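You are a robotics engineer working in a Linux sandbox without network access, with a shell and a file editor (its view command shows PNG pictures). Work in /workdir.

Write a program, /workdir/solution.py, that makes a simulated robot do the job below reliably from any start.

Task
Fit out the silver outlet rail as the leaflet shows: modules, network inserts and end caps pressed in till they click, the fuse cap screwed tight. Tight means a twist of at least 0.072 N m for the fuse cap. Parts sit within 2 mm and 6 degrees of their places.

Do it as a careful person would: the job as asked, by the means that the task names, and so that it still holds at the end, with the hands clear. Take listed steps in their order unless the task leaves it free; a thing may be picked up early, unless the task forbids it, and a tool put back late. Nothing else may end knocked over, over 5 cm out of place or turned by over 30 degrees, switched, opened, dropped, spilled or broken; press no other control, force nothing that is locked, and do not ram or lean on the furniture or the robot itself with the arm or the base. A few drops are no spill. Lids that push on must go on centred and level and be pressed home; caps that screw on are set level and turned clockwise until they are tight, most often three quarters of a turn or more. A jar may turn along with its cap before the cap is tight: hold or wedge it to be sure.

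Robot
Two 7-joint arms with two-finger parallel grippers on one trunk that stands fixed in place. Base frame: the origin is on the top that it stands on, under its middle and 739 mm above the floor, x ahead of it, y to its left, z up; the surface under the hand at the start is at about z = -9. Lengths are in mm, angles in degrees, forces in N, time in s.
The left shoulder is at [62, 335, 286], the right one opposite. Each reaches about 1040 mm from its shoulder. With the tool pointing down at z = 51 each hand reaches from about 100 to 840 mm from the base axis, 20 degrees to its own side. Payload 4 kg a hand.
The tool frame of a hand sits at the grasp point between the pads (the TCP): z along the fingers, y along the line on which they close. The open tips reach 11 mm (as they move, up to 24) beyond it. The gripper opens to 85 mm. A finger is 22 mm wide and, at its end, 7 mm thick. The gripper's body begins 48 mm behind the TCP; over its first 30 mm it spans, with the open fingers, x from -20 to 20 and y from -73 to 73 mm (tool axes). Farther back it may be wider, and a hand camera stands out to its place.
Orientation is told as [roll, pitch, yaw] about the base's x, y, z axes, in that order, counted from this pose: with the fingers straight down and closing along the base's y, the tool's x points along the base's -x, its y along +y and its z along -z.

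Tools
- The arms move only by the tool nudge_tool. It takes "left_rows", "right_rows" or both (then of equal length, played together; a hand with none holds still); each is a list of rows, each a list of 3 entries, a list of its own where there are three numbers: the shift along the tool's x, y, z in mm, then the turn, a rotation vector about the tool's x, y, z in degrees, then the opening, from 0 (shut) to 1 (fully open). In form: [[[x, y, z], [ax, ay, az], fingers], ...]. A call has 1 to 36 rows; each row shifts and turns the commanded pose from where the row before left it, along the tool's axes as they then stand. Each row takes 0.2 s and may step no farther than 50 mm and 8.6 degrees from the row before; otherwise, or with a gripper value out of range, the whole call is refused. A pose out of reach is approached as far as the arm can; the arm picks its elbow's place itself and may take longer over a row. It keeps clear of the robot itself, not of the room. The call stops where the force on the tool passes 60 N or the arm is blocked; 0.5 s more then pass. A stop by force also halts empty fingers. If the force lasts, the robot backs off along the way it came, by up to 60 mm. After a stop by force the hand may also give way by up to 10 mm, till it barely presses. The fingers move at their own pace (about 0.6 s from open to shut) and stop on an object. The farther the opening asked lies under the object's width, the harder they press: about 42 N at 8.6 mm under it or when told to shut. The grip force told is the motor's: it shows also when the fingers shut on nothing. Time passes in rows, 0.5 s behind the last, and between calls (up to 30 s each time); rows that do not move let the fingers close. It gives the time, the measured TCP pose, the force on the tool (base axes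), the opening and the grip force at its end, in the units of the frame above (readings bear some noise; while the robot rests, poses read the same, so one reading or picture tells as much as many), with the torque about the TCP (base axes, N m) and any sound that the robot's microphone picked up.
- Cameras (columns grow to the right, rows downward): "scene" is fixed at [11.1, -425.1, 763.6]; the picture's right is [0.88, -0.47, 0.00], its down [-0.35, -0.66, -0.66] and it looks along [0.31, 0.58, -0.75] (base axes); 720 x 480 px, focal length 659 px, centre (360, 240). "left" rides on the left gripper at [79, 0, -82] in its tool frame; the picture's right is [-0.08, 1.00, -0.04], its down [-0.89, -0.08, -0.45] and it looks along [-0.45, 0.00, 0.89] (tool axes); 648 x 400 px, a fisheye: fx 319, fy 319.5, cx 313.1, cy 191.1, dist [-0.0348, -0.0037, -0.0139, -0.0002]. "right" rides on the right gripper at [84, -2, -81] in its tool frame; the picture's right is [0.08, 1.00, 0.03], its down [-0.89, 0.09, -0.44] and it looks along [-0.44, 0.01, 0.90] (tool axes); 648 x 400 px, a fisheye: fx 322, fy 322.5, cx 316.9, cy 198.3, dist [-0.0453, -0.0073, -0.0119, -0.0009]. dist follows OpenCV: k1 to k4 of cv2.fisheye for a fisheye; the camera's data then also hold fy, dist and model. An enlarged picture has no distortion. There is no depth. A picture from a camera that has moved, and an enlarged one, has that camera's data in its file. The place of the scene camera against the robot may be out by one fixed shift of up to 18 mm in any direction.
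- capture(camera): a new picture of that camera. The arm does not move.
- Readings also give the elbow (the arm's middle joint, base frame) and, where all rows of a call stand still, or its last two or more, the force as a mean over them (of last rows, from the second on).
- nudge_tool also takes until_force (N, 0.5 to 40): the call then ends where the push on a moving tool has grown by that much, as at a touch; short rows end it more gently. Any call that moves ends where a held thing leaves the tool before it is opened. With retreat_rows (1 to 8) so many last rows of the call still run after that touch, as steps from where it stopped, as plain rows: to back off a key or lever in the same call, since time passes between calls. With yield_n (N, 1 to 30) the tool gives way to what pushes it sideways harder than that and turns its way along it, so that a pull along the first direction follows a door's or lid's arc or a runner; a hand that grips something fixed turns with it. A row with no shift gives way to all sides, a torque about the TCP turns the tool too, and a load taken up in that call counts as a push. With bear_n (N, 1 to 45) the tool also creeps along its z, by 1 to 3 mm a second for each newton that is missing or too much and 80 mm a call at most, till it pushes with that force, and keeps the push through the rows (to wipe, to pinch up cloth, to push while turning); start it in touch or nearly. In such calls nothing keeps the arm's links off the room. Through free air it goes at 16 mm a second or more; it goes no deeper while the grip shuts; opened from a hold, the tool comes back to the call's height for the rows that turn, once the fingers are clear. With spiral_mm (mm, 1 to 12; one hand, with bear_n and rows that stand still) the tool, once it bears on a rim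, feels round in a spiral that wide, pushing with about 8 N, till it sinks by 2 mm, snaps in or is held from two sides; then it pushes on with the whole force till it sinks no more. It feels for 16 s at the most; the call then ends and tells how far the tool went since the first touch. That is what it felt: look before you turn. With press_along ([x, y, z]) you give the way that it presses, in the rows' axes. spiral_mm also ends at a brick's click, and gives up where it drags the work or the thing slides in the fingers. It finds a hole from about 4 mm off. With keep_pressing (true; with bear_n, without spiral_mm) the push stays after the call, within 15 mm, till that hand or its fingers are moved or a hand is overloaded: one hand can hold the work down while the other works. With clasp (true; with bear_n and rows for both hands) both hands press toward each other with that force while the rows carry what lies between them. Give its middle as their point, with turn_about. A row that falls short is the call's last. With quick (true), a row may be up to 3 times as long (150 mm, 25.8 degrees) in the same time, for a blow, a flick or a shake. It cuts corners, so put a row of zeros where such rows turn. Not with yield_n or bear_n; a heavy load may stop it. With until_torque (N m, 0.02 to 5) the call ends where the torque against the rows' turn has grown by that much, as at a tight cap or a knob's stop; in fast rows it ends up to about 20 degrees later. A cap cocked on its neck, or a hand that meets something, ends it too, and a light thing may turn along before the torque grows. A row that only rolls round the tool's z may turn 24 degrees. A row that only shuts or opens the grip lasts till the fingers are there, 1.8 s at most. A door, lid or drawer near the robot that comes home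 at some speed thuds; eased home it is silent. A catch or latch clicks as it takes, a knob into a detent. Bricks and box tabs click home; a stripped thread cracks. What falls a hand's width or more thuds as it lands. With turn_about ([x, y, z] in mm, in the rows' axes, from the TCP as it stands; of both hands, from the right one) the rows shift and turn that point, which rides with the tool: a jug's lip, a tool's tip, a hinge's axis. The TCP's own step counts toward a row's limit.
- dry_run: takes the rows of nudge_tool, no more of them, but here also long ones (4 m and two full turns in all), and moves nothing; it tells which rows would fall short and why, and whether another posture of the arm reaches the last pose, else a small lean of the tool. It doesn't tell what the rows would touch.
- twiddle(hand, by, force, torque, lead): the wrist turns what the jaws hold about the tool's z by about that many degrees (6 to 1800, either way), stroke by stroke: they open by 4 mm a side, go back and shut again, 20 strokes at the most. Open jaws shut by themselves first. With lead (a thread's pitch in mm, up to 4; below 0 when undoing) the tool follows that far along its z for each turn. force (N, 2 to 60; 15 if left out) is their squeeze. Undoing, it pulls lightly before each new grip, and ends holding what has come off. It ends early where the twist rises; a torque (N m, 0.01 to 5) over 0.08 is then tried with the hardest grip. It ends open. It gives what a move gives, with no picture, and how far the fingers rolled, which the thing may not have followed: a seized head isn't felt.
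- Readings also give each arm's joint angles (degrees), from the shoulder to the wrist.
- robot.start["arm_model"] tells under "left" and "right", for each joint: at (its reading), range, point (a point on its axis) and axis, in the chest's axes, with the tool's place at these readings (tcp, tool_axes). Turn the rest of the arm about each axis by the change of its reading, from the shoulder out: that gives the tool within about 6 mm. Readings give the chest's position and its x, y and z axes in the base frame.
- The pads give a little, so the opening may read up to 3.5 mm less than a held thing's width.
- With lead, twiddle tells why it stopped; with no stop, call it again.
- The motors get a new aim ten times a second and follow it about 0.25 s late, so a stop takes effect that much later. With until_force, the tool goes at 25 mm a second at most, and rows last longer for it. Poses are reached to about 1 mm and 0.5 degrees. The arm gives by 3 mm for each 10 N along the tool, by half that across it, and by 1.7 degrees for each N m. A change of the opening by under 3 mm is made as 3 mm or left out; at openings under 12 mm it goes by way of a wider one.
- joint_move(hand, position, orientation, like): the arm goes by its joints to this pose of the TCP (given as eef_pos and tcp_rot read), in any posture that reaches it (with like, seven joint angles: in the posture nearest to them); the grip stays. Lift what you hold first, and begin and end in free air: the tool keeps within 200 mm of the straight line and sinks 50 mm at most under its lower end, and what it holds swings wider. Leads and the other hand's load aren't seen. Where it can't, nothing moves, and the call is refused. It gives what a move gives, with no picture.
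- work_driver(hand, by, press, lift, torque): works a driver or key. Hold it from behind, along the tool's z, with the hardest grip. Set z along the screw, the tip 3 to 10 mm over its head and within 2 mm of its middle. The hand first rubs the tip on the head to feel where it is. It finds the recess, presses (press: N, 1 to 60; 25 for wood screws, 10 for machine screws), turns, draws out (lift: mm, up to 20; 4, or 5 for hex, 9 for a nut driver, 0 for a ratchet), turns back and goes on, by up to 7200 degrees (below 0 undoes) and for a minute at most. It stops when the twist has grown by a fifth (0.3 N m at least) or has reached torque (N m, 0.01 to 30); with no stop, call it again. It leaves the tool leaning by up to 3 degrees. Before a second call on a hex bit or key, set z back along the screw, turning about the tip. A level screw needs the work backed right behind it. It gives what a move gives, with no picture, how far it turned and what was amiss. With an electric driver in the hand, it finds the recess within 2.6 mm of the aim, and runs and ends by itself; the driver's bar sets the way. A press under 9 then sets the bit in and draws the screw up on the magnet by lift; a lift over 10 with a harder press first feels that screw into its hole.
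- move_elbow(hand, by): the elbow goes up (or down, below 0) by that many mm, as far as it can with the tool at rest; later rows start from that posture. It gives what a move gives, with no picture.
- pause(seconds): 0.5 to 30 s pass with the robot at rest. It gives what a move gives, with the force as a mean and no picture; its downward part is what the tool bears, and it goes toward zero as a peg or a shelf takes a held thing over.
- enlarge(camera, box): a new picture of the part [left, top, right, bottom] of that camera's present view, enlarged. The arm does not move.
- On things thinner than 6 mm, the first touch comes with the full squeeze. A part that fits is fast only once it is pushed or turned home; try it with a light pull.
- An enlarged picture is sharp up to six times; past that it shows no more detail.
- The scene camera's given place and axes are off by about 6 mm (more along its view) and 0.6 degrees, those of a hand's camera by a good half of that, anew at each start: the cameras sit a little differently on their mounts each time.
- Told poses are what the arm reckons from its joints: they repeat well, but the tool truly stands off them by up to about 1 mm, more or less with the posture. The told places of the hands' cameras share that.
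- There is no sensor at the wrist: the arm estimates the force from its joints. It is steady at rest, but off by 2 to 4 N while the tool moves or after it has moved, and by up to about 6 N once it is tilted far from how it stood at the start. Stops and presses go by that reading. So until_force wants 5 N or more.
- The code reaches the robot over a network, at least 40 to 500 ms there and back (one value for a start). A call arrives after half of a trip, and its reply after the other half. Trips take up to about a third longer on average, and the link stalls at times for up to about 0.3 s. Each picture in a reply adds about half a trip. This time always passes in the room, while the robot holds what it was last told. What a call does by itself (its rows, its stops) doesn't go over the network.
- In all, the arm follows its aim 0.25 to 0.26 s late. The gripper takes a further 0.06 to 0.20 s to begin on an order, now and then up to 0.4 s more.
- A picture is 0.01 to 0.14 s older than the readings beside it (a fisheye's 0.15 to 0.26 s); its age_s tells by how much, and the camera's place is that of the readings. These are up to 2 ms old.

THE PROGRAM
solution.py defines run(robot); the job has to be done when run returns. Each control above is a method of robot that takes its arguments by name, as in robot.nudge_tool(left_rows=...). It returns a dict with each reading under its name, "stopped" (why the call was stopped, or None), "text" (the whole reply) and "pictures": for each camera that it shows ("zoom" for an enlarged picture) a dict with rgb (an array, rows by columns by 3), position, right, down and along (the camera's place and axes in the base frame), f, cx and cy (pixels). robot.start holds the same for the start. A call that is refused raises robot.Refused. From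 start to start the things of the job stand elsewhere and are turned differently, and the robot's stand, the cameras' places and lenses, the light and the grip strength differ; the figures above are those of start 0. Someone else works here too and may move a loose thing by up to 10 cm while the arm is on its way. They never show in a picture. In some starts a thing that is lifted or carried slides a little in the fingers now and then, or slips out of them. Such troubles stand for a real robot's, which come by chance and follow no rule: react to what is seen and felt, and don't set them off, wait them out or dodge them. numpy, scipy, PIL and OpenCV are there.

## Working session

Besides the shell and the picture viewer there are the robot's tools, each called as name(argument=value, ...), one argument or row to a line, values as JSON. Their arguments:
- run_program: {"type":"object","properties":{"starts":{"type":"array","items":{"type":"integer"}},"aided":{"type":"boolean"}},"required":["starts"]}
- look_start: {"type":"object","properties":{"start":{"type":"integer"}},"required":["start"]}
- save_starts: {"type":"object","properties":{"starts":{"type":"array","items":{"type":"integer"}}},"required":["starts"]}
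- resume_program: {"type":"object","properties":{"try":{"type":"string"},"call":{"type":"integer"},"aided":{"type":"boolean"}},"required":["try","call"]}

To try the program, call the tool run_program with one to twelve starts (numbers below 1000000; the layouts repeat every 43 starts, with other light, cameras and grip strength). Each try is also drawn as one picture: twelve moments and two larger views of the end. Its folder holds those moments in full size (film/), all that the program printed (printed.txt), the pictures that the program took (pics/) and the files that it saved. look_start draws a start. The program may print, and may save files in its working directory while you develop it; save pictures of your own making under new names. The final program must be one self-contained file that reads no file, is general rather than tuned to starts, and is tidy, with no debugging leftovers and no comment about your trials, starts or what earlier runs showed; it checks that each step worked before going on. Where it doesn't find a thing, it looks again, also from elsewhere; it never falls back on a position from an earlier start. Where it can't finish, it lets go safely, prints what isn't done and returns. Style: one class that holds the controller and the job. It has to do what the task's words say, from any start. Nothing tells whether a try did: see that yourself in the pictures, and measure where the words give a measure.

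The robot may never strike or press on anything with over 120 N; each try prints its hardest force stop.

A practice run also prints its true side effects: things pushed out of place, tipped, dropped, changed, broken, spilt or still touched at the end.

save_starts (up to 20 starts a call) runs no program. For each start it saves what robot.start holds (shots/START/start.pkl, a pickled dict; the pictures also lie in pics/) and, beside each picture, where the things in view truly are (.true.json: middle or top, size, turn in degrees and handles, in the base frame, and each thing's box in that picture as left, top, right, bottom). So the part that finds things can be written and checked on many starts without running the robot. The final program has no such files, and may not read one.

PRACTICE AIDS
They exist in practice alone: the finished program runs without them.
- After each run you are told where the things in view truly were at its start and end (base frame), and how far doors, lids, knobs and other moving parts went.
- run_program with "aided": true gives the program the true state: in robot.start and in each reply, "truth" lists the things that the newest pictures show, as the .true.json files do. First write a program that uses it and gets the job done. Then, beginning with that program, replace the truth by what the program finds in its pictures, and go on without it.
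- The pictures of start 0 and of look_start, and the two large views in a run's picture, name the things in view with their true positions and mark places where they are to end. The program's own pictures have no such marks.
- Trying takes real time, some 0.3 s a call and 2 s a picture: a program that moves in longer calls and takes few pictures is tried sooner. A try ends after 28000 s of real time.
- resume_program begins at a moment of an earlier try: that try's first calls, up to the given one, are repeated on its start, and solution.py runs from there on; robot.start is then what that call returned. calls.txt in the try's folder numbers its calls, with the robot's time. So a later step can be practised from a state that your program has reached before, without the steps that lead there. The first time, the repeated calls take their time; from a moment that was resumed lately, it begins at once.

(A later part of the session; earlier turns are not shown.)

run_program(
  starts=[0],
  aided=true,
)

```text
start 0: the program ran to its end; ended at 2217 s after 1069 calls; force stops 0; side effects: pressed on wall shelf with the arm or base; picture: runs/024_start0/film.png
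truly, at the start (base frame, mm): black switch module middle [307.0, 76.0, 13.0], turned -56.0 degrees; grey fuse module middle [411.0, 278.0, 10.0], turned -119.0 degrees; white mains module middle [357.0, 2.0, 12.0], turned -73.0 degrees; white mains module middle [422.0, 11.0, 11.0], turned 135.0 degrees; red backup module middle [349.0, 286.0, 12.0], turned -137.0 degrees; green charger module middle [297.0, -63.0, 12.0], turned -88.0 degrees; yellow video module middle [343.0, 174.0, 12.0], turned -54.0 degrees; teal data module middle [383.0, 102.0, 12.0], turned -171.0 degrees; fuse cap middle [441.0, -68.0, 3.0], turned 81.0 degrees; network insert middle [349.0, -108.0, 3.0], turned -55.0 degrees; blue end cap middle [291.0, 221.0, 5.0], turned -13.0 degrees; network insert middle [281.0, -166.0, 3.0], turned -160.0 degrees; blue end cap middle [401.0, -143.0, 16.0], turned 90.0 degrees; outlet rail leaflet middle [570.0, 167.0, 123.0], turned -83.0 degrees; outlet kit board middle [292.0, 45.0, -1.0], turned -86.0 degrees; outlet rail middle [221.0, 41.0, 12.0], turned -86.0 degrees
truly, at the end (base frame, mm): black switch module middle [210.0, 166.0, 24.0], turned 94.0 degrees; grey fuse module middle [212.0, 138.0, 26.0], turned 94.0 degrees; white mains module middle [214.0, 103.0, 23.0], turned -86.0 degrees; white mains module middle [218.0, 61.0, 23.0], turned -86.0 degrees; red backup module middle [221.0, 18.0, 23.0], turned 94.0 degrees; green charger module middle [224.0, -17.0, 23.0], turned -86.0 degrees; yellow video module middle [226.0, -45.0, 23.0], turned -86.0 degrees; teal data module middle [228.0, -80.0, 23.0], turned 94.0 degrees; fuse cap middle [212.0, 138.0, 46.0], turned -60.0 degrees; network insert middle [239.0, -80.0, 38.0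], turned -86.0 degrees; blue end cap middle [436.0, 166.0, -1.0], turned 41.0 degrees; network insert middle [323.0, 101.0, 6.0], turned -97.0 degrees; blue end cap middle [222.0, -145.0, 10.0], turned -86.0 degrees; teal t-shirt middle [298.0, -371.0, 32.0], its own corners (two of the hem, then the upper outer ends) [[436.0, -406.0, -8.0], [298.0, -390.0, -8.0], [379.0, -289.0, -7.0], [372.0, -445.0, -9.0]], the middle of its top edge [157.0, -370.0, 0.0], 13% lying open
black: it is not where it was
white: the right hand did not arrive: stopped in row 2 (right hand): the held thing left the tool; the commanded pose is now the measured one
teal: it slipped out of the fingers
fuse cap: it is not where it was
insert: joint_move was refused: it found no way there; nothing moved
insert: it does not go in
insert: it does not go in
insert: it does not go in
insert: it has shifted too far in the fingers
insert: it does not go in
insert: it is not where it was
insert: the fingers did not close on it
insert: it does not go in
end cap: it slipped out of the fingers
end cap: it does not go in
end cap: it does not go in
end cap: it does not go in
end cap: the left arm finds no way
end cap: it does not go in
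end cap: it does not go in
end cap: it does not go in
end cap: it slipped out of the fingers
end cap: the place to set it down is taken
end cap: the left arm finds no way
end cap: the left hand did not arrive: stopped in row 2 (left hand): the held thing left the tool; the commanded pose is now the measured one
```

View /workdir/runs/024_start0/film.png

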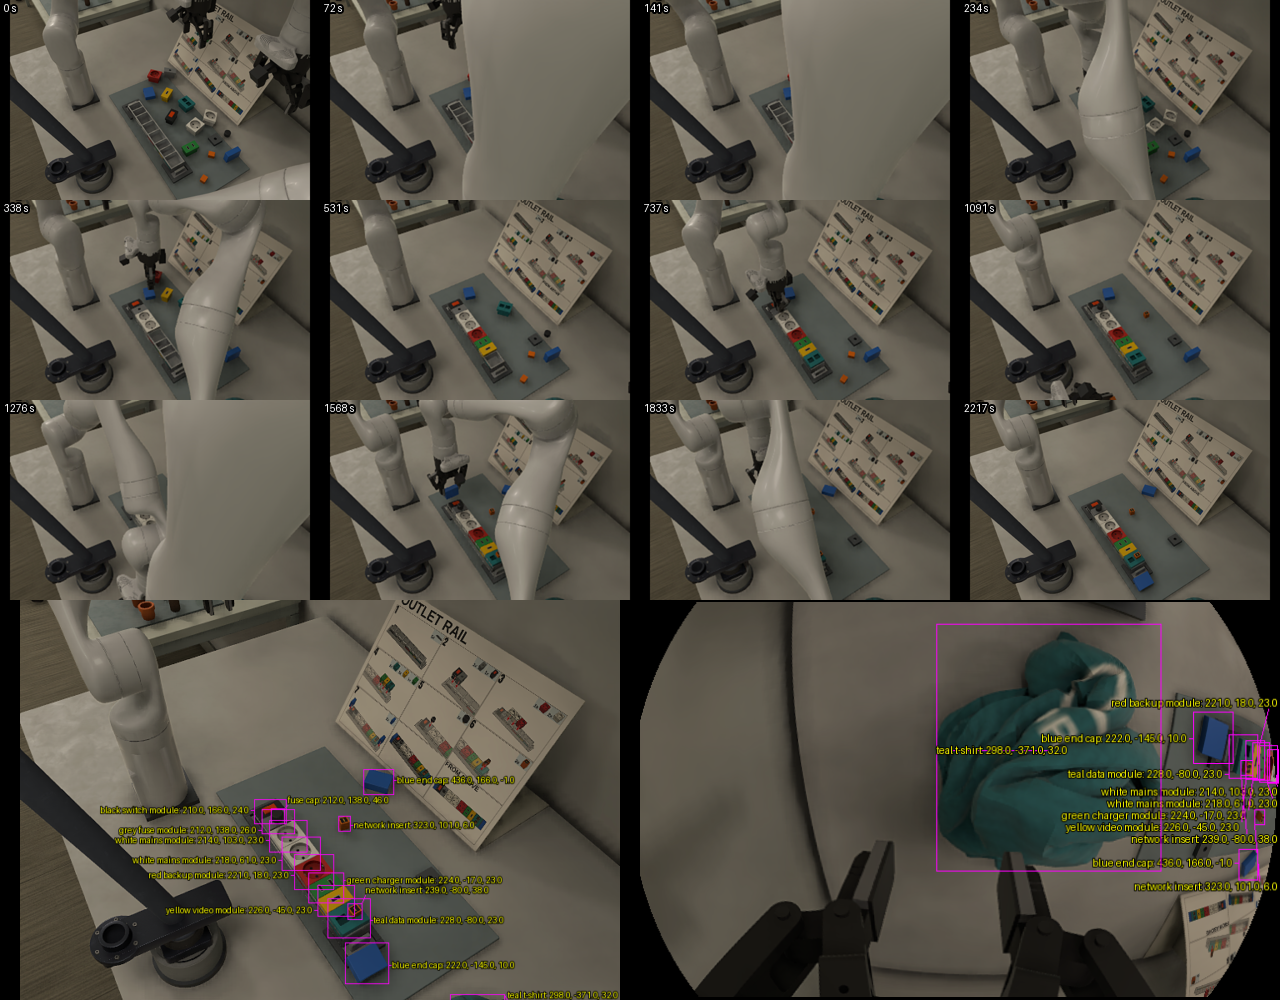

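```bash
cd /workdir; ls runs/024_start0; ls runs/024_start0/pics | wc -l; wc runs/024_start0/log.txt; sed -n 20,110p runs/024_start0/log.txt | cut -c1-210
```

```text
calls.txt
film
film.png
log.txt
pics
printed.txt
solution.py
282
   931  19855 116246 runs/024_start0/log.txt
#20 83s move<travel nudge l rows=9 [359.5, 70.1, 245.4] [-0.3, 0.0, -116.1] F [-0.4, 0.2, -1.1] op 85.3 
#21 88s swing<travel joint l [225.6, 59.3, 134.7] [0.0, -20.0, -171.0] F [2.2, -0.4, 0.8] op 85.3 q [ 66  26  30 118 -32  59 -24] dq 2 
#22 90s move<travel nudge l rows=2 [224.1, 58.8, 134.9] [0.0, -20.0, -171.5] F [2.0, 0.1, 0.5] op 85.3 
#23 93s move<travel nudge l rows=9 [365.8, 221.7, 246.6] [0.1, 0.1, 173.6] F [-0.6, -0.7, -0.8] op 85.3 
#24 97s move<travel nudge l rows=11 [206.0, 159.7, 111.6] [0.1, -0.3, 98.8] F [-0.4, 1.3, -0.2] op 85.3 
#25 106s swing<travel joint l [336.6, 76.7, 160.4] [-5.4, -3.9, 51.8] F [-0.2, -0.6, 0.6] op 85.3 q [ 63  18  22 118  -3  41  88] dq 5 
#26 110s swing<travel joint l [456.7, 20.8, 232.1] [0.0, -14.7, 3.8] F [-0.9, -0.2, -0.9] op 85.3 q [ 64  24  28  94  -2  53 138] dq 4 
#27 111s move<travel nudge l rows=2 [456.6, 21.1, 231.9] [0.1, -15.5, 3.3] F [-0.6, 0.1, -0.6] op 85.3 
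#28 129s swing<travel joint l [387.7, 49.6, 270.9] [-7.4, -14.7, 31.9] F [-0.2, 0.1, -1.3] op 85.3 q [ 48  12  -3 102  17  57  91] dq 1 
#29 131s swing<travel joint l [347.8, 34.1, 261.5] [-10.0, 7.3, 67.8] F [-0.7, 1.7, -0.9] op 85.3 q [ 32  10 -13 107  -1  52  67] dq 0 
#30 141s swing<travel joint l [420.8, 278.9, 358.4] [34.1, -12.5, -83.7] F [-1.2, -0.8, -1.4] op 85.3 q [  11  -17    5  122   -3   39 -105] dq 3 
#31 143s swing<travel joint l [259.6, 554.2, 226.3] [0.0, -0.3, 0.0] F [0.9, -0.2, -0.8] op 85.3 q [ -18    4   33  119   -3   57 -127] dq 6 
#32 145s move<travel nudge l rows=2 [259.7, 554.1, 226.2] [-0.1, 0.4, -0.1] F [0.1, -0.2, -0.5] op 85.3 
#33 150s move<travel nudge r rows=18 [306.1, 74.6, 84.8] [0.4, 0.4, -146.0] F [0.5, -0.1, 0.4] op 42.8 
#34 154s move<travel nudge r rows=5 [233.3, 24.7, 183.6] [0.0, 25.1, -146.0] F [0.0, -0.1, 1.0] op 42.8 
#35 158s move<travel nudge r rows=8 [315.7, 99.9, 202.1] [0.0, -8.1, -105.9] F [-1.7, -1.1, -1.4] op 42.8 
#36 163s move<travel nudge r rows=8 [306.4, 74.7, 83.7] [1.1, 0.1, -55.8] F [-0.8, -0.5, -0.3] op 63.6 
#37 164s move<pick nudge r rows=1 [307.3, 74.5, 81.3] [0.5, 0.4, -55.8] F [-0.2, -0.4, -0.5] op 63.6 
#38 167s feel<pick nudge r rows=8 until_force=9 [307.2, 75.0, 41.2] [0.2, -0.1, -56.1] F [-0.8, -1.1, 0.0] op 63.6 
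#39 168s set_fingers<pick nudge r rows=1 [307.1, 74.9, 41.6] [0.2, -0.1, -56.1] F [-1.2, -1.0, 0.8] op 48.9 
#40 170s move<pick nudge r rows=3 [306.4, 75.0, 81.2] [0.5, 0.0, -55.7] F [0.2, -1.3, -1.2] op 48.9 
#41 172s move<withdraw nudge r rows=2 [306.3, 75.1, 107.1] [0.5, 0.1, -55.7] F [0.4, -0.8, -2.0] op 48.9 
#42 184s swing<travel joint r [213.8, 167.8, 106.6] [0.0, 0.1, 93.8] F [0.8, -1.2, -0.4] op 48.9 q [  78   40    9   88   -8   53 -153] dq 2 
#43 185s move<travel nudge r rows=2 [212.5, 168.5, 106.5] [0.0, 0.1, 93.3] F [0.9, -1.2, -1.3] op 48.9 
#44 187s move<set_in nudge r rows=1 [213.3, 166.9, 106.1] [0.1, -0.7, 93.4] F [0.1, -0.7, -1.2] op 48.9 
#45 189s feel<set_in nudge r rows=6 until_force=9 [213.2, 167.5, 77.3] [0.2, -0.6, 93.3] F [-0.2, 0.0, 0.5] op 48.9 
#46 190s settle<set_in nudge r rows=2 [213.4, 169.1, 77.7] [0.0, 0.1, 93.3] F [0.0, -0.3, 0.1] op 48.9 
#47 192s settle<set_in nudge r rows=2 [212.4, 167.1, 78.1] [0.2, -0.6, 93.3] F [0.1, -0.6, -0.3] op 48.9 
#48 193s settle<set_in nudge r rows=2 [213.5, 168.4, 77.1] [0.0, 0.1, 93.4] F [-0.2, -0.8, -0.5] op 48.9 
#49 196s feel<set_in nudge r rows=12 until_force=9 [213.2, 168.1, 62.0] [0.4, -0.3, 93.5] F [-0.6, -0.1, -1.1] op 48.9 ['stopped in row 11 (right hand): touch']
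#50 198s bear<click nudge r rows=7 bear_n=18 [214.0, 168.8, 52.6] [0.3, -0.2, 93.4] F [-2.5, -5.2, 17.8] op 48.9 ['heard: snap']
#51 199s relax<let_go nudge r rows=2 [214.0, 168.8, 52.6] [0.3, -0.2, 93.4] F [-0.7, -0.4, 8.3] op 48.9 
#52 201s set_fingers<let_go nudge r rows=1 [214.0, 168.8, 52.6] [0.3, -0.2, 93.4] F [-0.6, 0.2, 1.5] op 54.7 
#53 202s move<withdraw nudge r rows=2 [213.1, 167.0, 77.9] [0.0, -0.6, 93.4] F [-0.1, -1.5, -0.3] op 54.7 
#54 203s move<withdraw nudge r rows=1 [214.4, 169.0, 80.9] [0.3, -0.1, 93.4] F [-0.6, -0.4, -0.1] op 54.7 
#55 209s move<travel nudge r rows=20 [421.9, 277.4, 87.0] [-8.5, 7.0, -120.7] F [-0.3, -0.5, 0.9] op 63.6 
#56 211s move<pick nudge r rows=1 [422.0, 278.4, 77.5] [-8.4, 5.1, -120.8] F [-0.3, -0.3, -0.7] op 64.0 
#57 214s feel<pick nudge r rows=9 until_force=9 [416.8, 279.0, 35.3] [-8.4, 4.6, -120.3] F [-0.1, -1.1, -0.3] op 64.0 
#58 216s set_fingers<pick nudge r rows=1 [416.8, 279.1, 35.3] [-8.4, 4.6, -120.3] F [-0.1, -1.2, 0.0] op 49.1 
#59 217s move<pick nudge r rows=3 [422.6, 278.0, 76.5] [-8.7, 4.3, -120.7] F [-0.2, -0.3, 0.2] op 49.1 
#60 222s move<travel nudge r rows=20 [215.8, 137.4, 102.7] [0.0, 10.3, 93.8] F [-0.1, -0.5, -1.6] op 49.1 
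#61 224s move<set_in nudge r rows=1 [214.6, 138.5, 102.4] [0.0, 10.2, 93.4] F [0.2, -0.3, -1.6] op 49.1 
#62 226s feel<set_in nudge r rows=6 until_force=9 [215.0, 138.8, 73.7] [0.1, 10.3, 93.9] F [-0.3, -0.8, -0.5] op 49.1 
#63 229s feel<set_in nudge r rows=11 until_force=9 [215.1, 139.5, 58.1] [-0.3, 10.6, 93.9] F [-0.3, -0.1, 0.1] op 49.1 ['stopped in row 11 (right hand): touch']
#64 230s set_fingers<let_go nudge r rows=1 [215.1, 139.5, 58.1] [-0.3, 10.6, 93.4] F [-0.9, -0.3, 0.1] op 55.2 
#65 232s move<withdraw nudge r rows=2 [215.1, 138.9, 82.9] [-0.3, 10.6, 93.4] F [-1.3, -0.5, -0.8] op 55.2 
#66 233s set_fingers<come_over nudge r rows=1 [215.0, 139.0, 82.9] [-0.3, 10.6, 93.4] F [-1.5, -0.6, -0.7] op 31.2 
#67 234s move<travel nudge r rows=3 [215.4, 140.8, 92.4] [-0.1, 0.2, 93.9] F [-1.2, -1.2, -0.7] op 31.2 
#68 236s feel<press_home nudge r rows=2 until_force=9 [214.6, 141.5, 85.6] [0.4, 0.1, 93.8] F [-0.9, -1.7, 0.2] op 31.2 
#69 238s feel<press_home nudge r rows=9 until_force=9 [215.3, 140.7, 70.0] [-0.3, -0.1, 93.8] F [-0.5, -1.1, 0.9] op 31.2 ['stopped in row 8 (right hand): touch']
#70 240s bear<click nudge r rows=7 bear_n=18 [215.5, 141.2, 61.9] [-0.2, -0.2, 93.8] F [-1.0, -4.4, 16.0] op 31.6 ['heard: snap']
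#71 242s relax<press_home nudge r rows=2 [215.4, 140.9, 61.9] [-0.2, -0.2, 93.8] F [0.2, -2.3, 9.4] op 31.6 
#72 243s move<withdraw nudge r rows=2 [214.7, 139.4, 81.1] [-0.3, -0.1, 93.8] F [-0.2, -0.7, -0.9] op 31.2 
#73 244s move<withdraw nudge r rows=1 [215.9, 141.8, 84.6] [-0.3, -0.1, 93.8] F [-0.6, -1.5, -1.2] op 31.2 
#74 253s swing<travel joint r [357.7, 2.3, 87.1] [-0.2, 0.0, -162.9] F [-0.6, 0.0, -0.5] op 31.2 q [ 63  36  23 105 -20  43 -13] dq 2 
#75 254s move<travel nudge r rows=2 [356.4, 1.7, 86.8] [0.2, 0.4, -163.0] F [-0.8, 0.2, -0.1] op 57.3 
#76 256s move<pick nudge r rows=1 [357.5, 2.0, 85.8] [-0.2, 0.0, -162.4] F [-0.4, 0.0, -0.2] op 57.3 
#77 258s feel<pick nudge r rows=8 until_force=9 [357.4, 1.6, 47.0] [-0.2, 0.1, -162.9] F [0.2, -1.6, 0.1] op 57.3 
#78 260s set_fingers<pick nudge r rows=1 [357.5, 1.7, 47.5] [-0.2, 0.1, -163.4] F [0.2, -1.8, 0.9] op 42.0 
#79 262s move<pick nudge r rows=3 [356.5, 2.1, 86.5] [-0.2, 0.1, -162.9] F [0.9, -0.5, -1.5] op 42.0 
#80 263s move<withdraw nudge r rows=2 [356.6, 1.9, 110.7] [-0.2, 0.1, -162.9] F [0.1, -1.0, -2.5] op 42.0 
#81 267s swing<travel joint r [217.4, 105.3, 111.4] [0.1, 0.0, -176.2] F [0.0, -0.9, -0.3] op 42.0 q [ 76  34   9 100  -6  47 -60] dq 0 
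#82 268s move<travel nudge r rows=2 [217.8, 105.2, 110.0] [0.1, 0.0, -176.2] F [-0.1, -1.1, 0.3] op 42.0 
#83 270s move<set_in nudge r rows=1 [218.0, 106.4, 109.9] [0.1, 0.0, -176.7] F [-0.3, -1.3, -0.2] op 42.0 
#84 272s feel<set_in nudge r rows=6 until_force=9 [218.0, 105.1, 83.0] [-0.3, 0.2, -176.7] F [0.2, -1.2, -0.2] op 42.0 
#85 273s settle<set_in nudge r rows=2 [218.4, 105.4, 82.3] [0.1, 0.0, -176.7] F [0.3, -1.5, -0.5] op 42.0 
#86 276s feel<set_in nudge r rows=11 until_force=9 [217.8, 104.8, 69.3] [0.2, -0.1, -176.7] F [-0.4, -0.1, -2.6] op 42.0 ['stopped in row 9 (right hand): touch']
#87 277s set_fingers<let_go nudge r rows=1 [218.0, 105.0, 71.5] [-0.2, 0.2, -176.7] F [-0.2, -0.8, 0.1] op 48.4 
#88 278s move<withdraw nudge r rows=1 [218.0, 104.9, 82.2] [-0.2, 0.2, -176.7] F [0.5, -0.9, -0.8] op 48.4 
#89 280s set_fingers<come_over nudge r rows=1 [218.0, 104.9, 82.1] [-0.2, 0.2, -176.7] F [0.4, -1.0, -0.9] op 31.2 
#90 283s move<travel nudge r rows=13 [217.7, 105.5, 92.3] [0.1, -0.2, -86.8] F [0.1, -0.4, -1.6] op 31.2 
#91 285s feel<press_home nudge r rows=2 until_force=9 [217.3, 105.3, 85.5] [-0.3, 0.1, -86.4] F [0.1, -0.9, -0.9] op 31.2 
#92 287s feel<press_home nudge r rows=9 until_force=9 [217.0, 106.3, 68.2] [0.2, -0.2, -86.4] F [-0.1, -1.0, -0.3] op 31.2 ['stopped in row 9 (right hand): touch']
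#93 290s bear<click nudge r rows=7 bear_n=18 [217.4, 107.1, 67.0] [0.4, -0.1, -86.5] F [-0.8, -5.2, 17.6] op 32.1 
#94 292s bear<click nudge r rows=7 bear_n=32 [216.9, 107.6, 61.3] [-0.1, 0.1, -86.4] F [-4.4, -7.9, 29.0] op 31.2 ['heard: snap']
#95 294s relax<press_home nudge r rows=2 [216.9, 107.3, 62.2] [0.1, 0.4, -86.4] F [-1.4, 0.5, 13.5] op 27.2 
#96 295s move<withdraw nudge r rows=2 [216.1, 105.5, 77.3] [-0.1, -0.1, -86.5] F [0.3, -0.9, -2.3] op 31.2 ['stopped in row 2 (right hand): the held thing left the tool']
#97 297s move<withdraw nudge r rows=1 [216.4, 105.5, 84.6] [-0.1, -0.1, -86.5] F [0.1, -0.8, -2.1] op 64.0 
#98 302s swing<travel joint r [431.9, 16.1, 89.4] [-8.4, 7.2, -45.3] F [-0.2, 0.7, -1.6] op 64.0 q [ 28  48 -21  80  10  63  87] dq 1 
#99 303s move<travel nudge r rows=2 [431.9, 15.9, 87.8] [-9.0, 7.1, -44.8] F [0.4, 0.2, -1.9] op 64.0 
#100 305s move<pick nudge r rows=1 [433.4, 16.3, 81.0] [-8.6, 7.7, -44.7] F [0.5, -0.1, -0.5] op 64.0 
#101 307s feel<pick nudge r rows=9 until_force=9 [428.2, 11.5, 40.2] [-8.7, 7.7, -45.3] F [0.3, 0.0, -1.4] op 64.0 
#102 309s set_fingers<pick nudge r rows=1 [428.3, 11.7, 41.1] [-8.6, 7.7, -45.2] F [0.8, 0.2, -1.0] op 48.9 
#103 310s move<pick nudge r rows=3 [432.1, 15.5, 80.8] [-8.7, 7.7, -45.3] F [0.2, -0.2, -1.5] op 48.9 
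#104 315s move<travel nudge r rows=19 [219.9, 64.1, 106.6] [-0.5, -0.2, 93.3] F [-1.1, -1.2, -2.1] op 48.9 
#105 317s move<set_in nudge r rows=1 [220.9, 63.4, 106.4] [0.4, 0.2, 93.1] F [-0.8, -0.4, -2.0] op 48.9 
#106 319s feel<set_in nudge r rows=6 until_force=9 [220.7, 62.3, 77.0] [0.4, 0.3, 93.7] F [-0.3, -0.2, -0.8] op 48.9 
#107 320s settle<set_in nudge r rows=2 [221.0, 64.3, 77.7] [-0.3, 0.1, 93.2] F [-0.6, -0.1, -1.8] op 48.9 
#108 321s settle<set_in nudge r rows=2 [220.9, 62.8, 77.5] [0.4, 0.3, 93.2] F [-0.3, -0.1, -1.2] op 48.9 
#109 322s settle<set_in nudge r rows=2 [221.1, 63.7, 77.4] [-0.3, 0.1, 93.1] F [-0.2, -0.2, -1.2] op 48.9 
#110 326s feel<set_in nudge r rows=12 until_force=9 [220.9, 63.3, 59.3] [0.3, 0.3, 93.2] F [0.1, -1.0, 0.4] op 48.9 ['stopped in row 12 (right hand): touch']
```

```bash
cd /workdir && grep -n "screw_tight\|twidd" runs/024_start0/log.txt | cut -c1-420; grep -n "left the tool\|REFUSED" runs/024_start0/log.txt | cut -c1-220; grep -c . runs/024_start0/calls.txt; head -5 runs/024_start0/calls.txt | cut -c1-200
```

```text
238:#238 620s feel<screw_tight nudge l rows=6 until_force=9 [215.9, 140.9, 67.9] [-0.1, 0.0, 123.1] F [-0.9, -1.7, -0.5] op 32.1 
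239:#239 622s settle<screw_tight nudge l rows=2 [215.8, 140.7, 68.2] [0.0, 0.1, 123.1] F [-0.9, -1.7, -0.5] op 32.1 
240:#240 629s screw_tight<advance twidd l by=720 force=25 torque=0.1 lead=1.5 [215.8, 139.5, 69.2] [0.3, -0.5, 5.4] F [0.2, 1.0, -1.1] op 21.1 T [-0.13, 0.14, 0.02] ['the left upper arm leant on something, up to 70 N', 'stopped: the arm was blocked (upper arm on something outside)', 'fingers rolled: 96.0', 'strokes: 2']
241:#241 632s screw_tight<advance twidd l by=720 force=25 torque=0.1 lead=1.5 [215.3, 139.2, 70.3] [0.5, -1.0, -1.7] F [-0.6, 0.3, -6.6] op 21.1 T [0.16, -0.02, -0.07] ['the left upper arm leant on something, up to 64 N', 'stopped: the arm was blocked (upper arm on something outside)', 'fingers rolled: 1.0', 'strokes: 1']
242:#242 635s screw_tight<advance twidd l by=720 force=25 torque=0.1 lead=1.5 [215.9, 139.5, 69.7] [0.4, -1.5, -6.5] F [-2.2, 1.2, -6.2] op 21.1 T [0.0, -0.15, 0.09] ['the left upper arm leant on something, up to 99 N', 'stopped: the arm was blocked (upper arm on something outside)', 'fingers rolled: 2.0', 'strokes: 1']
243:#243 638s screw_tight<advance twidd l by=720 force=25 torque=0.1 lead=1.5 [215.9, 139.5, 69.8] [0.4, -1.6, -7.0] F [-1.3, 1.8, -6.9] op 21.1 T [0.02, -0.11, 0.03] ['the left upper arm leant on something, up to 80 N', 'stopped: the arm was blocked', 'fingers rolled: 0.0', 'strokes: 0']
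248:#248 646s feel<screw_tight nudge l rows=6 until_force=9 [215.8, 140.5, 68.0] [-0.1, 0.0, -7.5] F [0.2, 0.3, -0.4] op 32.1 
249:#249 647s settle<screw_tight nudge l rows=2 [215.6, 140.8, 67.8] [-0.1, 0.1, -7.0] F [0.2, -0.1, -0.4] op 32.1 
250:#250 649s settle<screw_tight nudge l rows=2 [217.1, 141.0, 68.7] [0.3, -0.1, -7.0] F [-0.5, -0.6, -0.8] op 32.1 
251:#251 650s settle<screw_tight nudge l rows=2 [215.5, 140.9, 68.7] [-0.1, 0.1, -7.0] F [-0.1, -0.9, -0.8] op 32.1 
252:#252 656s screw_tight<advance twidd l by=720 force=25 torque=0.1 lead=1.5 [214.7, 139.8, 68.4] [0.6, -0.4, -72.1] F [-0.8, -0.2, -0.2] op 21.1 T [-0.17, -0.22, 0.17] ['the left upper arm leant on something, up to 48 N', 'stopped: the arm was blocked (upper arm on something outside)', 'fingers rolled: 60.0', 'strokes: 2']
253:#253 659s screw_tight<advance twidd l by=720 force=25 torque=0.1 lead=1.5 [214.3, 139.0, 69.3] [1.3, -0.4, -76.0] F [-0.7, 1.0, 0.9] op 21.1 T [-0.08, -0.04, 0.04] ['the left upper arm leant on something, up to 61 N', 'stopped: the arm was blocked (upper arm on something outside)', 'fingers rolled: 0.0', 'strokes: 1']
254:#254 662s screw_tight<advance twidd l by=720 force=25 torque=0.1 lead=1.5 [214.1, 139.1, 69.4] [1.8, -0.5, -79.2] F [-1.2, 0.2, 0.4] op 21.1 T [-0.21, -0.16, 0.05] ['the left upper arm leant on something, up to 61 N', 'stopped: the arm was blocked (upper arm on something outside)', 'fingers rolled: 0.0', 'strokes: 1']
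255:#255 666s screw_tight<advance twidd l by=720 force=25 torque=0.1 lead=1.5 [213.0, 139.2, 69.3] [2.1, -0.4, -82.0] F [0.0, 0.6, -0.4] op 21.1 T [0.02, -0.06, -0.01] ['the left upper arm leant on something, up to 49 N', 'stopped: the arm was blocked (upper arm on something outside)', 'fingers rolled: 0.0', 'strokes: 1']
261:#261 691s feel<screw_tight nudge l rows=6 until_force=9 [216.1, 140.8, 68.0] [-0.1, 0.7, -81.6] F [-0.4, -0.1, 0.1] op 32.1 
262:#262 692s settle<screw_tight nudge l rows=2 [215.9, 141.0, 68.2] [0.0, -0.1, -82.1] F [-0.6, 0.3, -0.2] op 32.1 
263:#263 700s screw_tight<advance twidd l by=720 force=25 torque=0.1 lead=1.5 [215.8, 138.7, 68.3] [0.2, 1.2, 154.7] F [-0.3, -0.4, -0.1] op 21.1 T [-0.05, 0.14, -0.02] ['the left upper arm leant on something, up to 87 N', 'stopped: the arm was blocked (upper arm on something outside)', 'fingers rolled: 122.0', 'strokes: 2']
264:#264 703s screw_tight<advance twidd l by=720 force=25 torque=0.1 lead=1.5 [214.0, 138.3, 68.9] [-0.1, 1.4, 148.6] F [-0.8, 0.3, -1.4] op 21.1 T [0.15, -0.06, -0.01] ['the left upper arm leant on something, up to 62 N', 'stopped: the arm was blocked (upper arm on something outside)', 'fingers rolled: 1.0', 'strokes: 1']
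265:#265 706s screw_tight<advance twidd l by=720 force=25 torque=0.1 lead=1.5 [213.7, 138.0, 70.0] [-0.7, 1.8, 140.2] F [-0.5, 0.8, -2.5] op 21.1 T [-0.04, 0.05, -0.01] ['the left upper arm leant on something, up to 65 N', 'stopped: the arm was blocked (upper arm on something outside)', 'fingers rolled: 2.0', 'strokes: 1']
266:#266 710s screw_tight<advance twidd l by=720 force=25 torque=0.1 lead=1.5 [212.8, 137.9, 70.2] [-1.4, 2.1, 131.2] F [0.1, 1.4, -0.9] op 21.1 T [0.08, 0.21, -0.06] ['the left upper arm leant on something, up to 63 N', 'stopped: the arm was blocked (upper arm on something outside)', 'fingers rolled: 2.0', 'strokes: 1']
271:#271 719s feel<screw_tight nudge l rows=7 until_force=9 [216.1, 141.0, 67.3] [0.2, 0.0, 131.2] F [-0.2, 0.2, -0.9] op 32.1 
272:#272 720s settle<screw_tight nudge l rows=2 [216.0, 140.8, 68.8] [-0.2, -0.1, 131.1] F [-0.3, 0.2, -1.7] op 32.1 
273:#273 721s settle<screw_tight nudge l rows=2 [215.9, 140.8, 68.6] [0.2, 0.1, 131.7] F [-0.1, 0.0, -1.8] op 32.1 
274:#274 722s settle<screw_tight nudge l rows=2 [215.9, 140.7, 67.4] [-0.3, -0.2, 131.1] F [-0.5, 0.4, -1.6] op 32.1 
275:#275 729s screw_tight<advance twidd l by=720 force=25 torque=0.1 lead=1.5 [214.5, 138.3, 69.3] [-0.3, -0.8, 22.4] F [0.1, 1.4, -3.3] op 21.1 T [0.07, 0.09, 0.07] ['the left upper arm leant on something, up to 65 N', 'stopped: the arm was blocked (upper arm on something outside)', 'fingers rolled: 99.0', 'strokes: 2']
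276:#276 732s screw_tight<advance twidd l by=720 force=25 torque=0.1 lead=1.5 [213.5, 138.2, 68.8] [-0.6, -1.3, 15.4] F [-1.0, 0.0, -0.4] op 21.1 T [0.15, -0.1, -0.01] ['the left upper arm leant on something, up to 62 N', 'stopped: the arm was blocked (upper arm on something outside)', 'fingers rolled: 1.0', 'strokes: 1']
277:#277 736s screw_tight<advance twidd l by=720 force=25 torque=0.1 lead=1.5 [212.1, 137.9, 70.0] [-0.2, -2.0, 6.5] F [-0.3, 1.1, -6.4] op 21.1 T [-0.18, -0.09, -0.01] ['the left upper arm leant on something, up to 69 N', 'stopped: the arm was blocked (upper arm on something outside)', 'fingers rolled: 1.0', 'strokes: 1']
278:#278 739s screw_tight<advance twidd l by=720 force=25 torque=0.1 lead=1.5 [213.0, 138.3, 69.1] [-0.4, -2.1, 6.1] F [-1.0, 2.5, -5.3] op 21.1 T [-0.1, 0.05, 0.04] ['the left upper arm leant on something, up to 63 N', 'stopped: the arm was blocked', 'fingers rolled: 0.0', 'strokes: 0']
283:#283 747s feel<screw_tight nudge l rows=6 until_force=9 [215.5, 141.3, 67.9] [-0.1, 0.1, 6.5] F [-1.6, -0.2, -0.4] op 32.1 
284:#284 749s settle<screw_tight nudge l rows=2 [216.6, 140.3, 68.1] [0.2, -0.2, 5.9] F [-2.1, -0.2, -0.8] op 32.1 
285:#285 750s settle<screw_tight nudge l rows=2 [215.9, 141.1, 68.1] [-0.2, 0.1, 6.0] F [-1.4, -0.9, -0.7] op 32.1 
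286:#286 751s settle<screw_tight nudge l rows=2 [215.9, 141.0, 68.1] [-0.2, 0.1, 6.0] F [-1.4, -0.8, -0.7] op 32.1 
287:#287 757s screw_tight<advance twidd l by=720 force=25 torque=0.1 lead=1.5 [213.8, 137.2, 68.5] [-0.2, 0.0, -68.3] F [-1.2, 0.5, -1.2] op 21.1 T [0.01, -0.17, -0.02] ['the left upper arm leant on something, up to 36 N', 'stopped: the arm was blocked', 'fingers rolled: 67.0', 'strokes: 2']
288:#288 760s screw_tight<advance twidd l by=720 force=25 torque=0.1 lead=1.5 [214.0, 136.3, 68.8] [0.4, -0.4, -71.4] F [-1.5, -0.4, -1.5] op 21.1 T [0.07, -0.23, -0.09] ['the left upper arm leant on something, up to 56 N', 'stopped: the arm was blocked (upper arm on something outside)', 'fingers rolled: 0.0', 'strokes: 1']
289:#289 764s screw_tight<advance twidd l by=720 force=25 torque=0.1 lead=1.5 [212.6, 135.8, 68.9] [0.7, -0.6, -74.4] F [-1.1, 0.3, -1.2] op 21.1 T [-0.01, -0.11, 0.13] ['the left upper arm leant on something, up to 52 N', 'stopped: the arm was blocked (upper arm on something outside)', 'fingers rolled: 0.0', 'strokes: 1']
290:#290 767s screw_tight<advance twidd l by=720 force=25 torque=0.1 lead=1.5 [211.9, 135.5, 69.8] [1.2, -0.5, -77.5] F [-1.5, 0.4, -3.2] op 21.1 T [0.14, -0.14, -0.04] ['the left upper arm leant on something, up to 60 N', 'stopped: the arm was blocked (upper arm on something outside)', 'fingers rolled: 0.0', 'strokes: 1']
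296:#296 793s feel<screw_tight nudge l rows=7 until_force=9 [215.7, 141.4, 67.7] [0.3, 0.2, -77.2] F [-1.1, -0.1, 0.6] op 32.1 
297:#297 794s settle<screw_tight nudge l rows=2 [216.0, 140.5, 68.5] [-0.1, -0.2, -77.2] F [-0.6, -0.1, -0.9] op 32.1 
298:#298 795s settle<screw_tight nudge l rows=2 [216.0, 140.6, 68.4] [-0.1, -0.2, -77.2] F [-0.5, 0.0, -0.9] op 32.1 
299:#299 797s settle<screw_tight nudge l rows=2 [216.3, 141.3, 68.3] [0.3, 0.2, -77.2] F [-0.3, -0.2, -1.2] op 32.1 
300:#300 804s screw_tight<advance twidd l by=720 force=25 torque=0.1 lead=1.5 [215.1, 136.5, 69.5] [-0.6, 0.6, 159.8] F [-0.3, -0.7, -4.0] op 21.1 T [-0.09, 0.12, -0.1] ['the left upper arm leant on something, up to 59 N', 'stopped: the arm was blocked (upper arm on something outside)', 'fingers rolled: 122.0', 'strokes: 2']
301:#301 807s screw_tight<advance twidd l by=720 force=25 torque=0.1 lead=1.5 [214.8, 135.9, 70.1] [-0.8, 0.8, 155.0] F [0.0, 1.4, -6.1] op 21.1 T [-0.04, 0.12, -0.14] ['the left upper arm leant on something, up to 64 N', 'stopped: the arm was blocked (upper arm on something outside)', 'fingers rolled: 2.0', 'strokes: 1']
302:#302 810s screw_tight<advance twidd l by=720 force=25 torque=0.1 lead=1.5 [214.6, 135.5, 70.8] [-1.2, 0.9, 150.1] F [-0.1, 2.1, -2.7] op 21.1 T [-0.12, 0.14, -0.04] ['the left upper arm leant on something, up to 67 N', 'stopped: the arm was blocked (upper arm on something outside)', 'fingers rolled: 2.0', 'strokes: 1']
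303:#303 814s screw_tight<advance twidd l by=720 force=25 torque=0.1 lead=1.5 [213.7, 135.0, 71.6] [-1.6, 1.0, 144.7] F [-0.7, 1.4, -6.5] op 21.1 T [0.0, 0.01, -0.02] ['the left upper arm leant on something, up to 63 N', 'stopped: the arm was blocked (upper arm on something outside)', 'fingers rolled: 1.0', 'strokes: 1']
308:#308 822s feel<screw_tight nudge l rows=6 until_force=9 [216.2, 141.0, 68.2] [0.2, -0.1, 145.2] F [0.5, -1.0, 0.5] op 32.1 
309:#309 824s settle<screw_tight nudge l rows=2 [216.2, 140.7, 68.5] [-0.3, -0.2, 144.7] F [0.5, -0.8, 0.4] op 32.1 
310:#310 825s settle<screw_tight nudge l rows=2 [215.2, 141.0, 68.2] [0.2, -0.1, 144.7] F [0.5, -0.5, -0.7] op 32.1 
311:#311 826s settle<screw_tight nudge l rows=2 [216.3, 140.5, 68.2] [-0.2, 0.2, 144.7] F [-0.2, -0.3, -0.6] op 32.1 
312:#312 833s screw_tight<advance twidd l by=720 force=25 torque=0.1 lead=1.5 [210.6, 136.8, 68.5] [-0.6, -0.1, 38.2] F [0.2, 1.1, -2.5] op 21.1 T [-0.28, -0.04, -0.03] ['the left upper arm leant on something, up to 52 N', 'stopped: the arm was blocked (upper arm on something outside)', 'fingers rolled: 94.0', 'strokes: 2']
313:#313 836s screw_tight<advance twidd l by=720 force=25 torque=0.1 lead=1.5 [210.2, 136.4, 69.4] [-0.8, -1.0, 27.5] F [-0.4, 0.9, -3.3] op 21.1 T [0.08, 0.12, -0.1] ['the left upper arm leant on something, up to 69 N', 'stopped: the arm was blocked (upper arm on something outside)', 'fingers rolled: 2.0', 'strokes: 1']
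314:#314 840s screw_tight<advance twidd l by=720 force=25 torque=0.1 lead=1.5 [209.5, 137.0, 70.0] [-0.8, -1.5, 21.3] F [-0.5, 1.9, -1.6] op 21.1 T [-0.11, 0.01, -0.08] ['the left upper arm leant on something, up to 58 N', 'stopped: the arm was blocked (upper arm on something outside)', 'fingers rolled: 2.0', 'strokes: 1']
315:#315 843s screw_tight<advance twidd l by=720 force=25 torque=0.1 lead=1.5 [208.8, 137.0, 70.3] [-0.7, -2.1, 14.6] F [-1.0, 0.4, -1.3] op 21.1 T [0.09, -0.1, 0.03] ['the left upper arm leant on something, up to 57 N', 'stopped: the arm was blocked (upper arm on something outside)', 'fingers rolled: 1.0', 'strokes: 1']
96:#96 295s move<withdraw nudge r rows=2 [216.1, 105.5, 77.3] [-0.1, -0.1, -86.5] F [0.3, -0.9, -2.3] op 31.2 ['stopped in row 2 (right hand): the held thing left the tool']
185:#185 REFUSED joint_move right it slipped out of the fingers [  5.  58. -89. 127.  64.  71. 146.] [ 19.  62. -73.  88.  62.  76. -62.]
333:#333 REFUSED joint_move right joint_move was refused: it found no way there; nothing moved [ 30.  61. -54.  85.  43.  97. 155.] [  3.  51. -69. 104.  55.  77. -25.]
627:#627 REFUSED joint_move right it slipped out of the fingers [  55.   47.  -19.   86.   48.   62. -104.] [ 48.  46. -23.  75.  20.  64. -69.]
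844:#844 REFUSED nudge_tool right it slipped out of the fingers 0 [ 68.  62. -24.  45.  22.  77.  50.]
927:#927 2207s bear<click nudge l rows=7 bear_n=45 [223.1, -115.7, 24.7] [-0.6, 0.0, 90.3] F [-3.6, 3.5, 16.3] op 54.7 ['stopped in row 7 (left hand): the held thing left the tool']
929:#929 2210s relax<press_home nudge l rows=2 [222.4, -115.9, 37.3] [-0.7, 0.0, 90.3] F [-2.0, 0.4, 5.1] op 34.0 ['stopped in row 2 (left hand): the held thing left the tool']
930:#930 2211s move<withdraw nudge l rows=4 [222.2, -115.5, 55.8] [-0.8, 0.1, 90.3] F [-1.4, -1.3, -1.9] op 27.2 ['stopped in row 2 (left hand): the held thing left the tool']
1068
1 17.3 s joint_move
2 20.3 s joint_move
3 21.5 s nudge_tool
4 24.4 s nudge_tool
5 24.7 s enlarge
```

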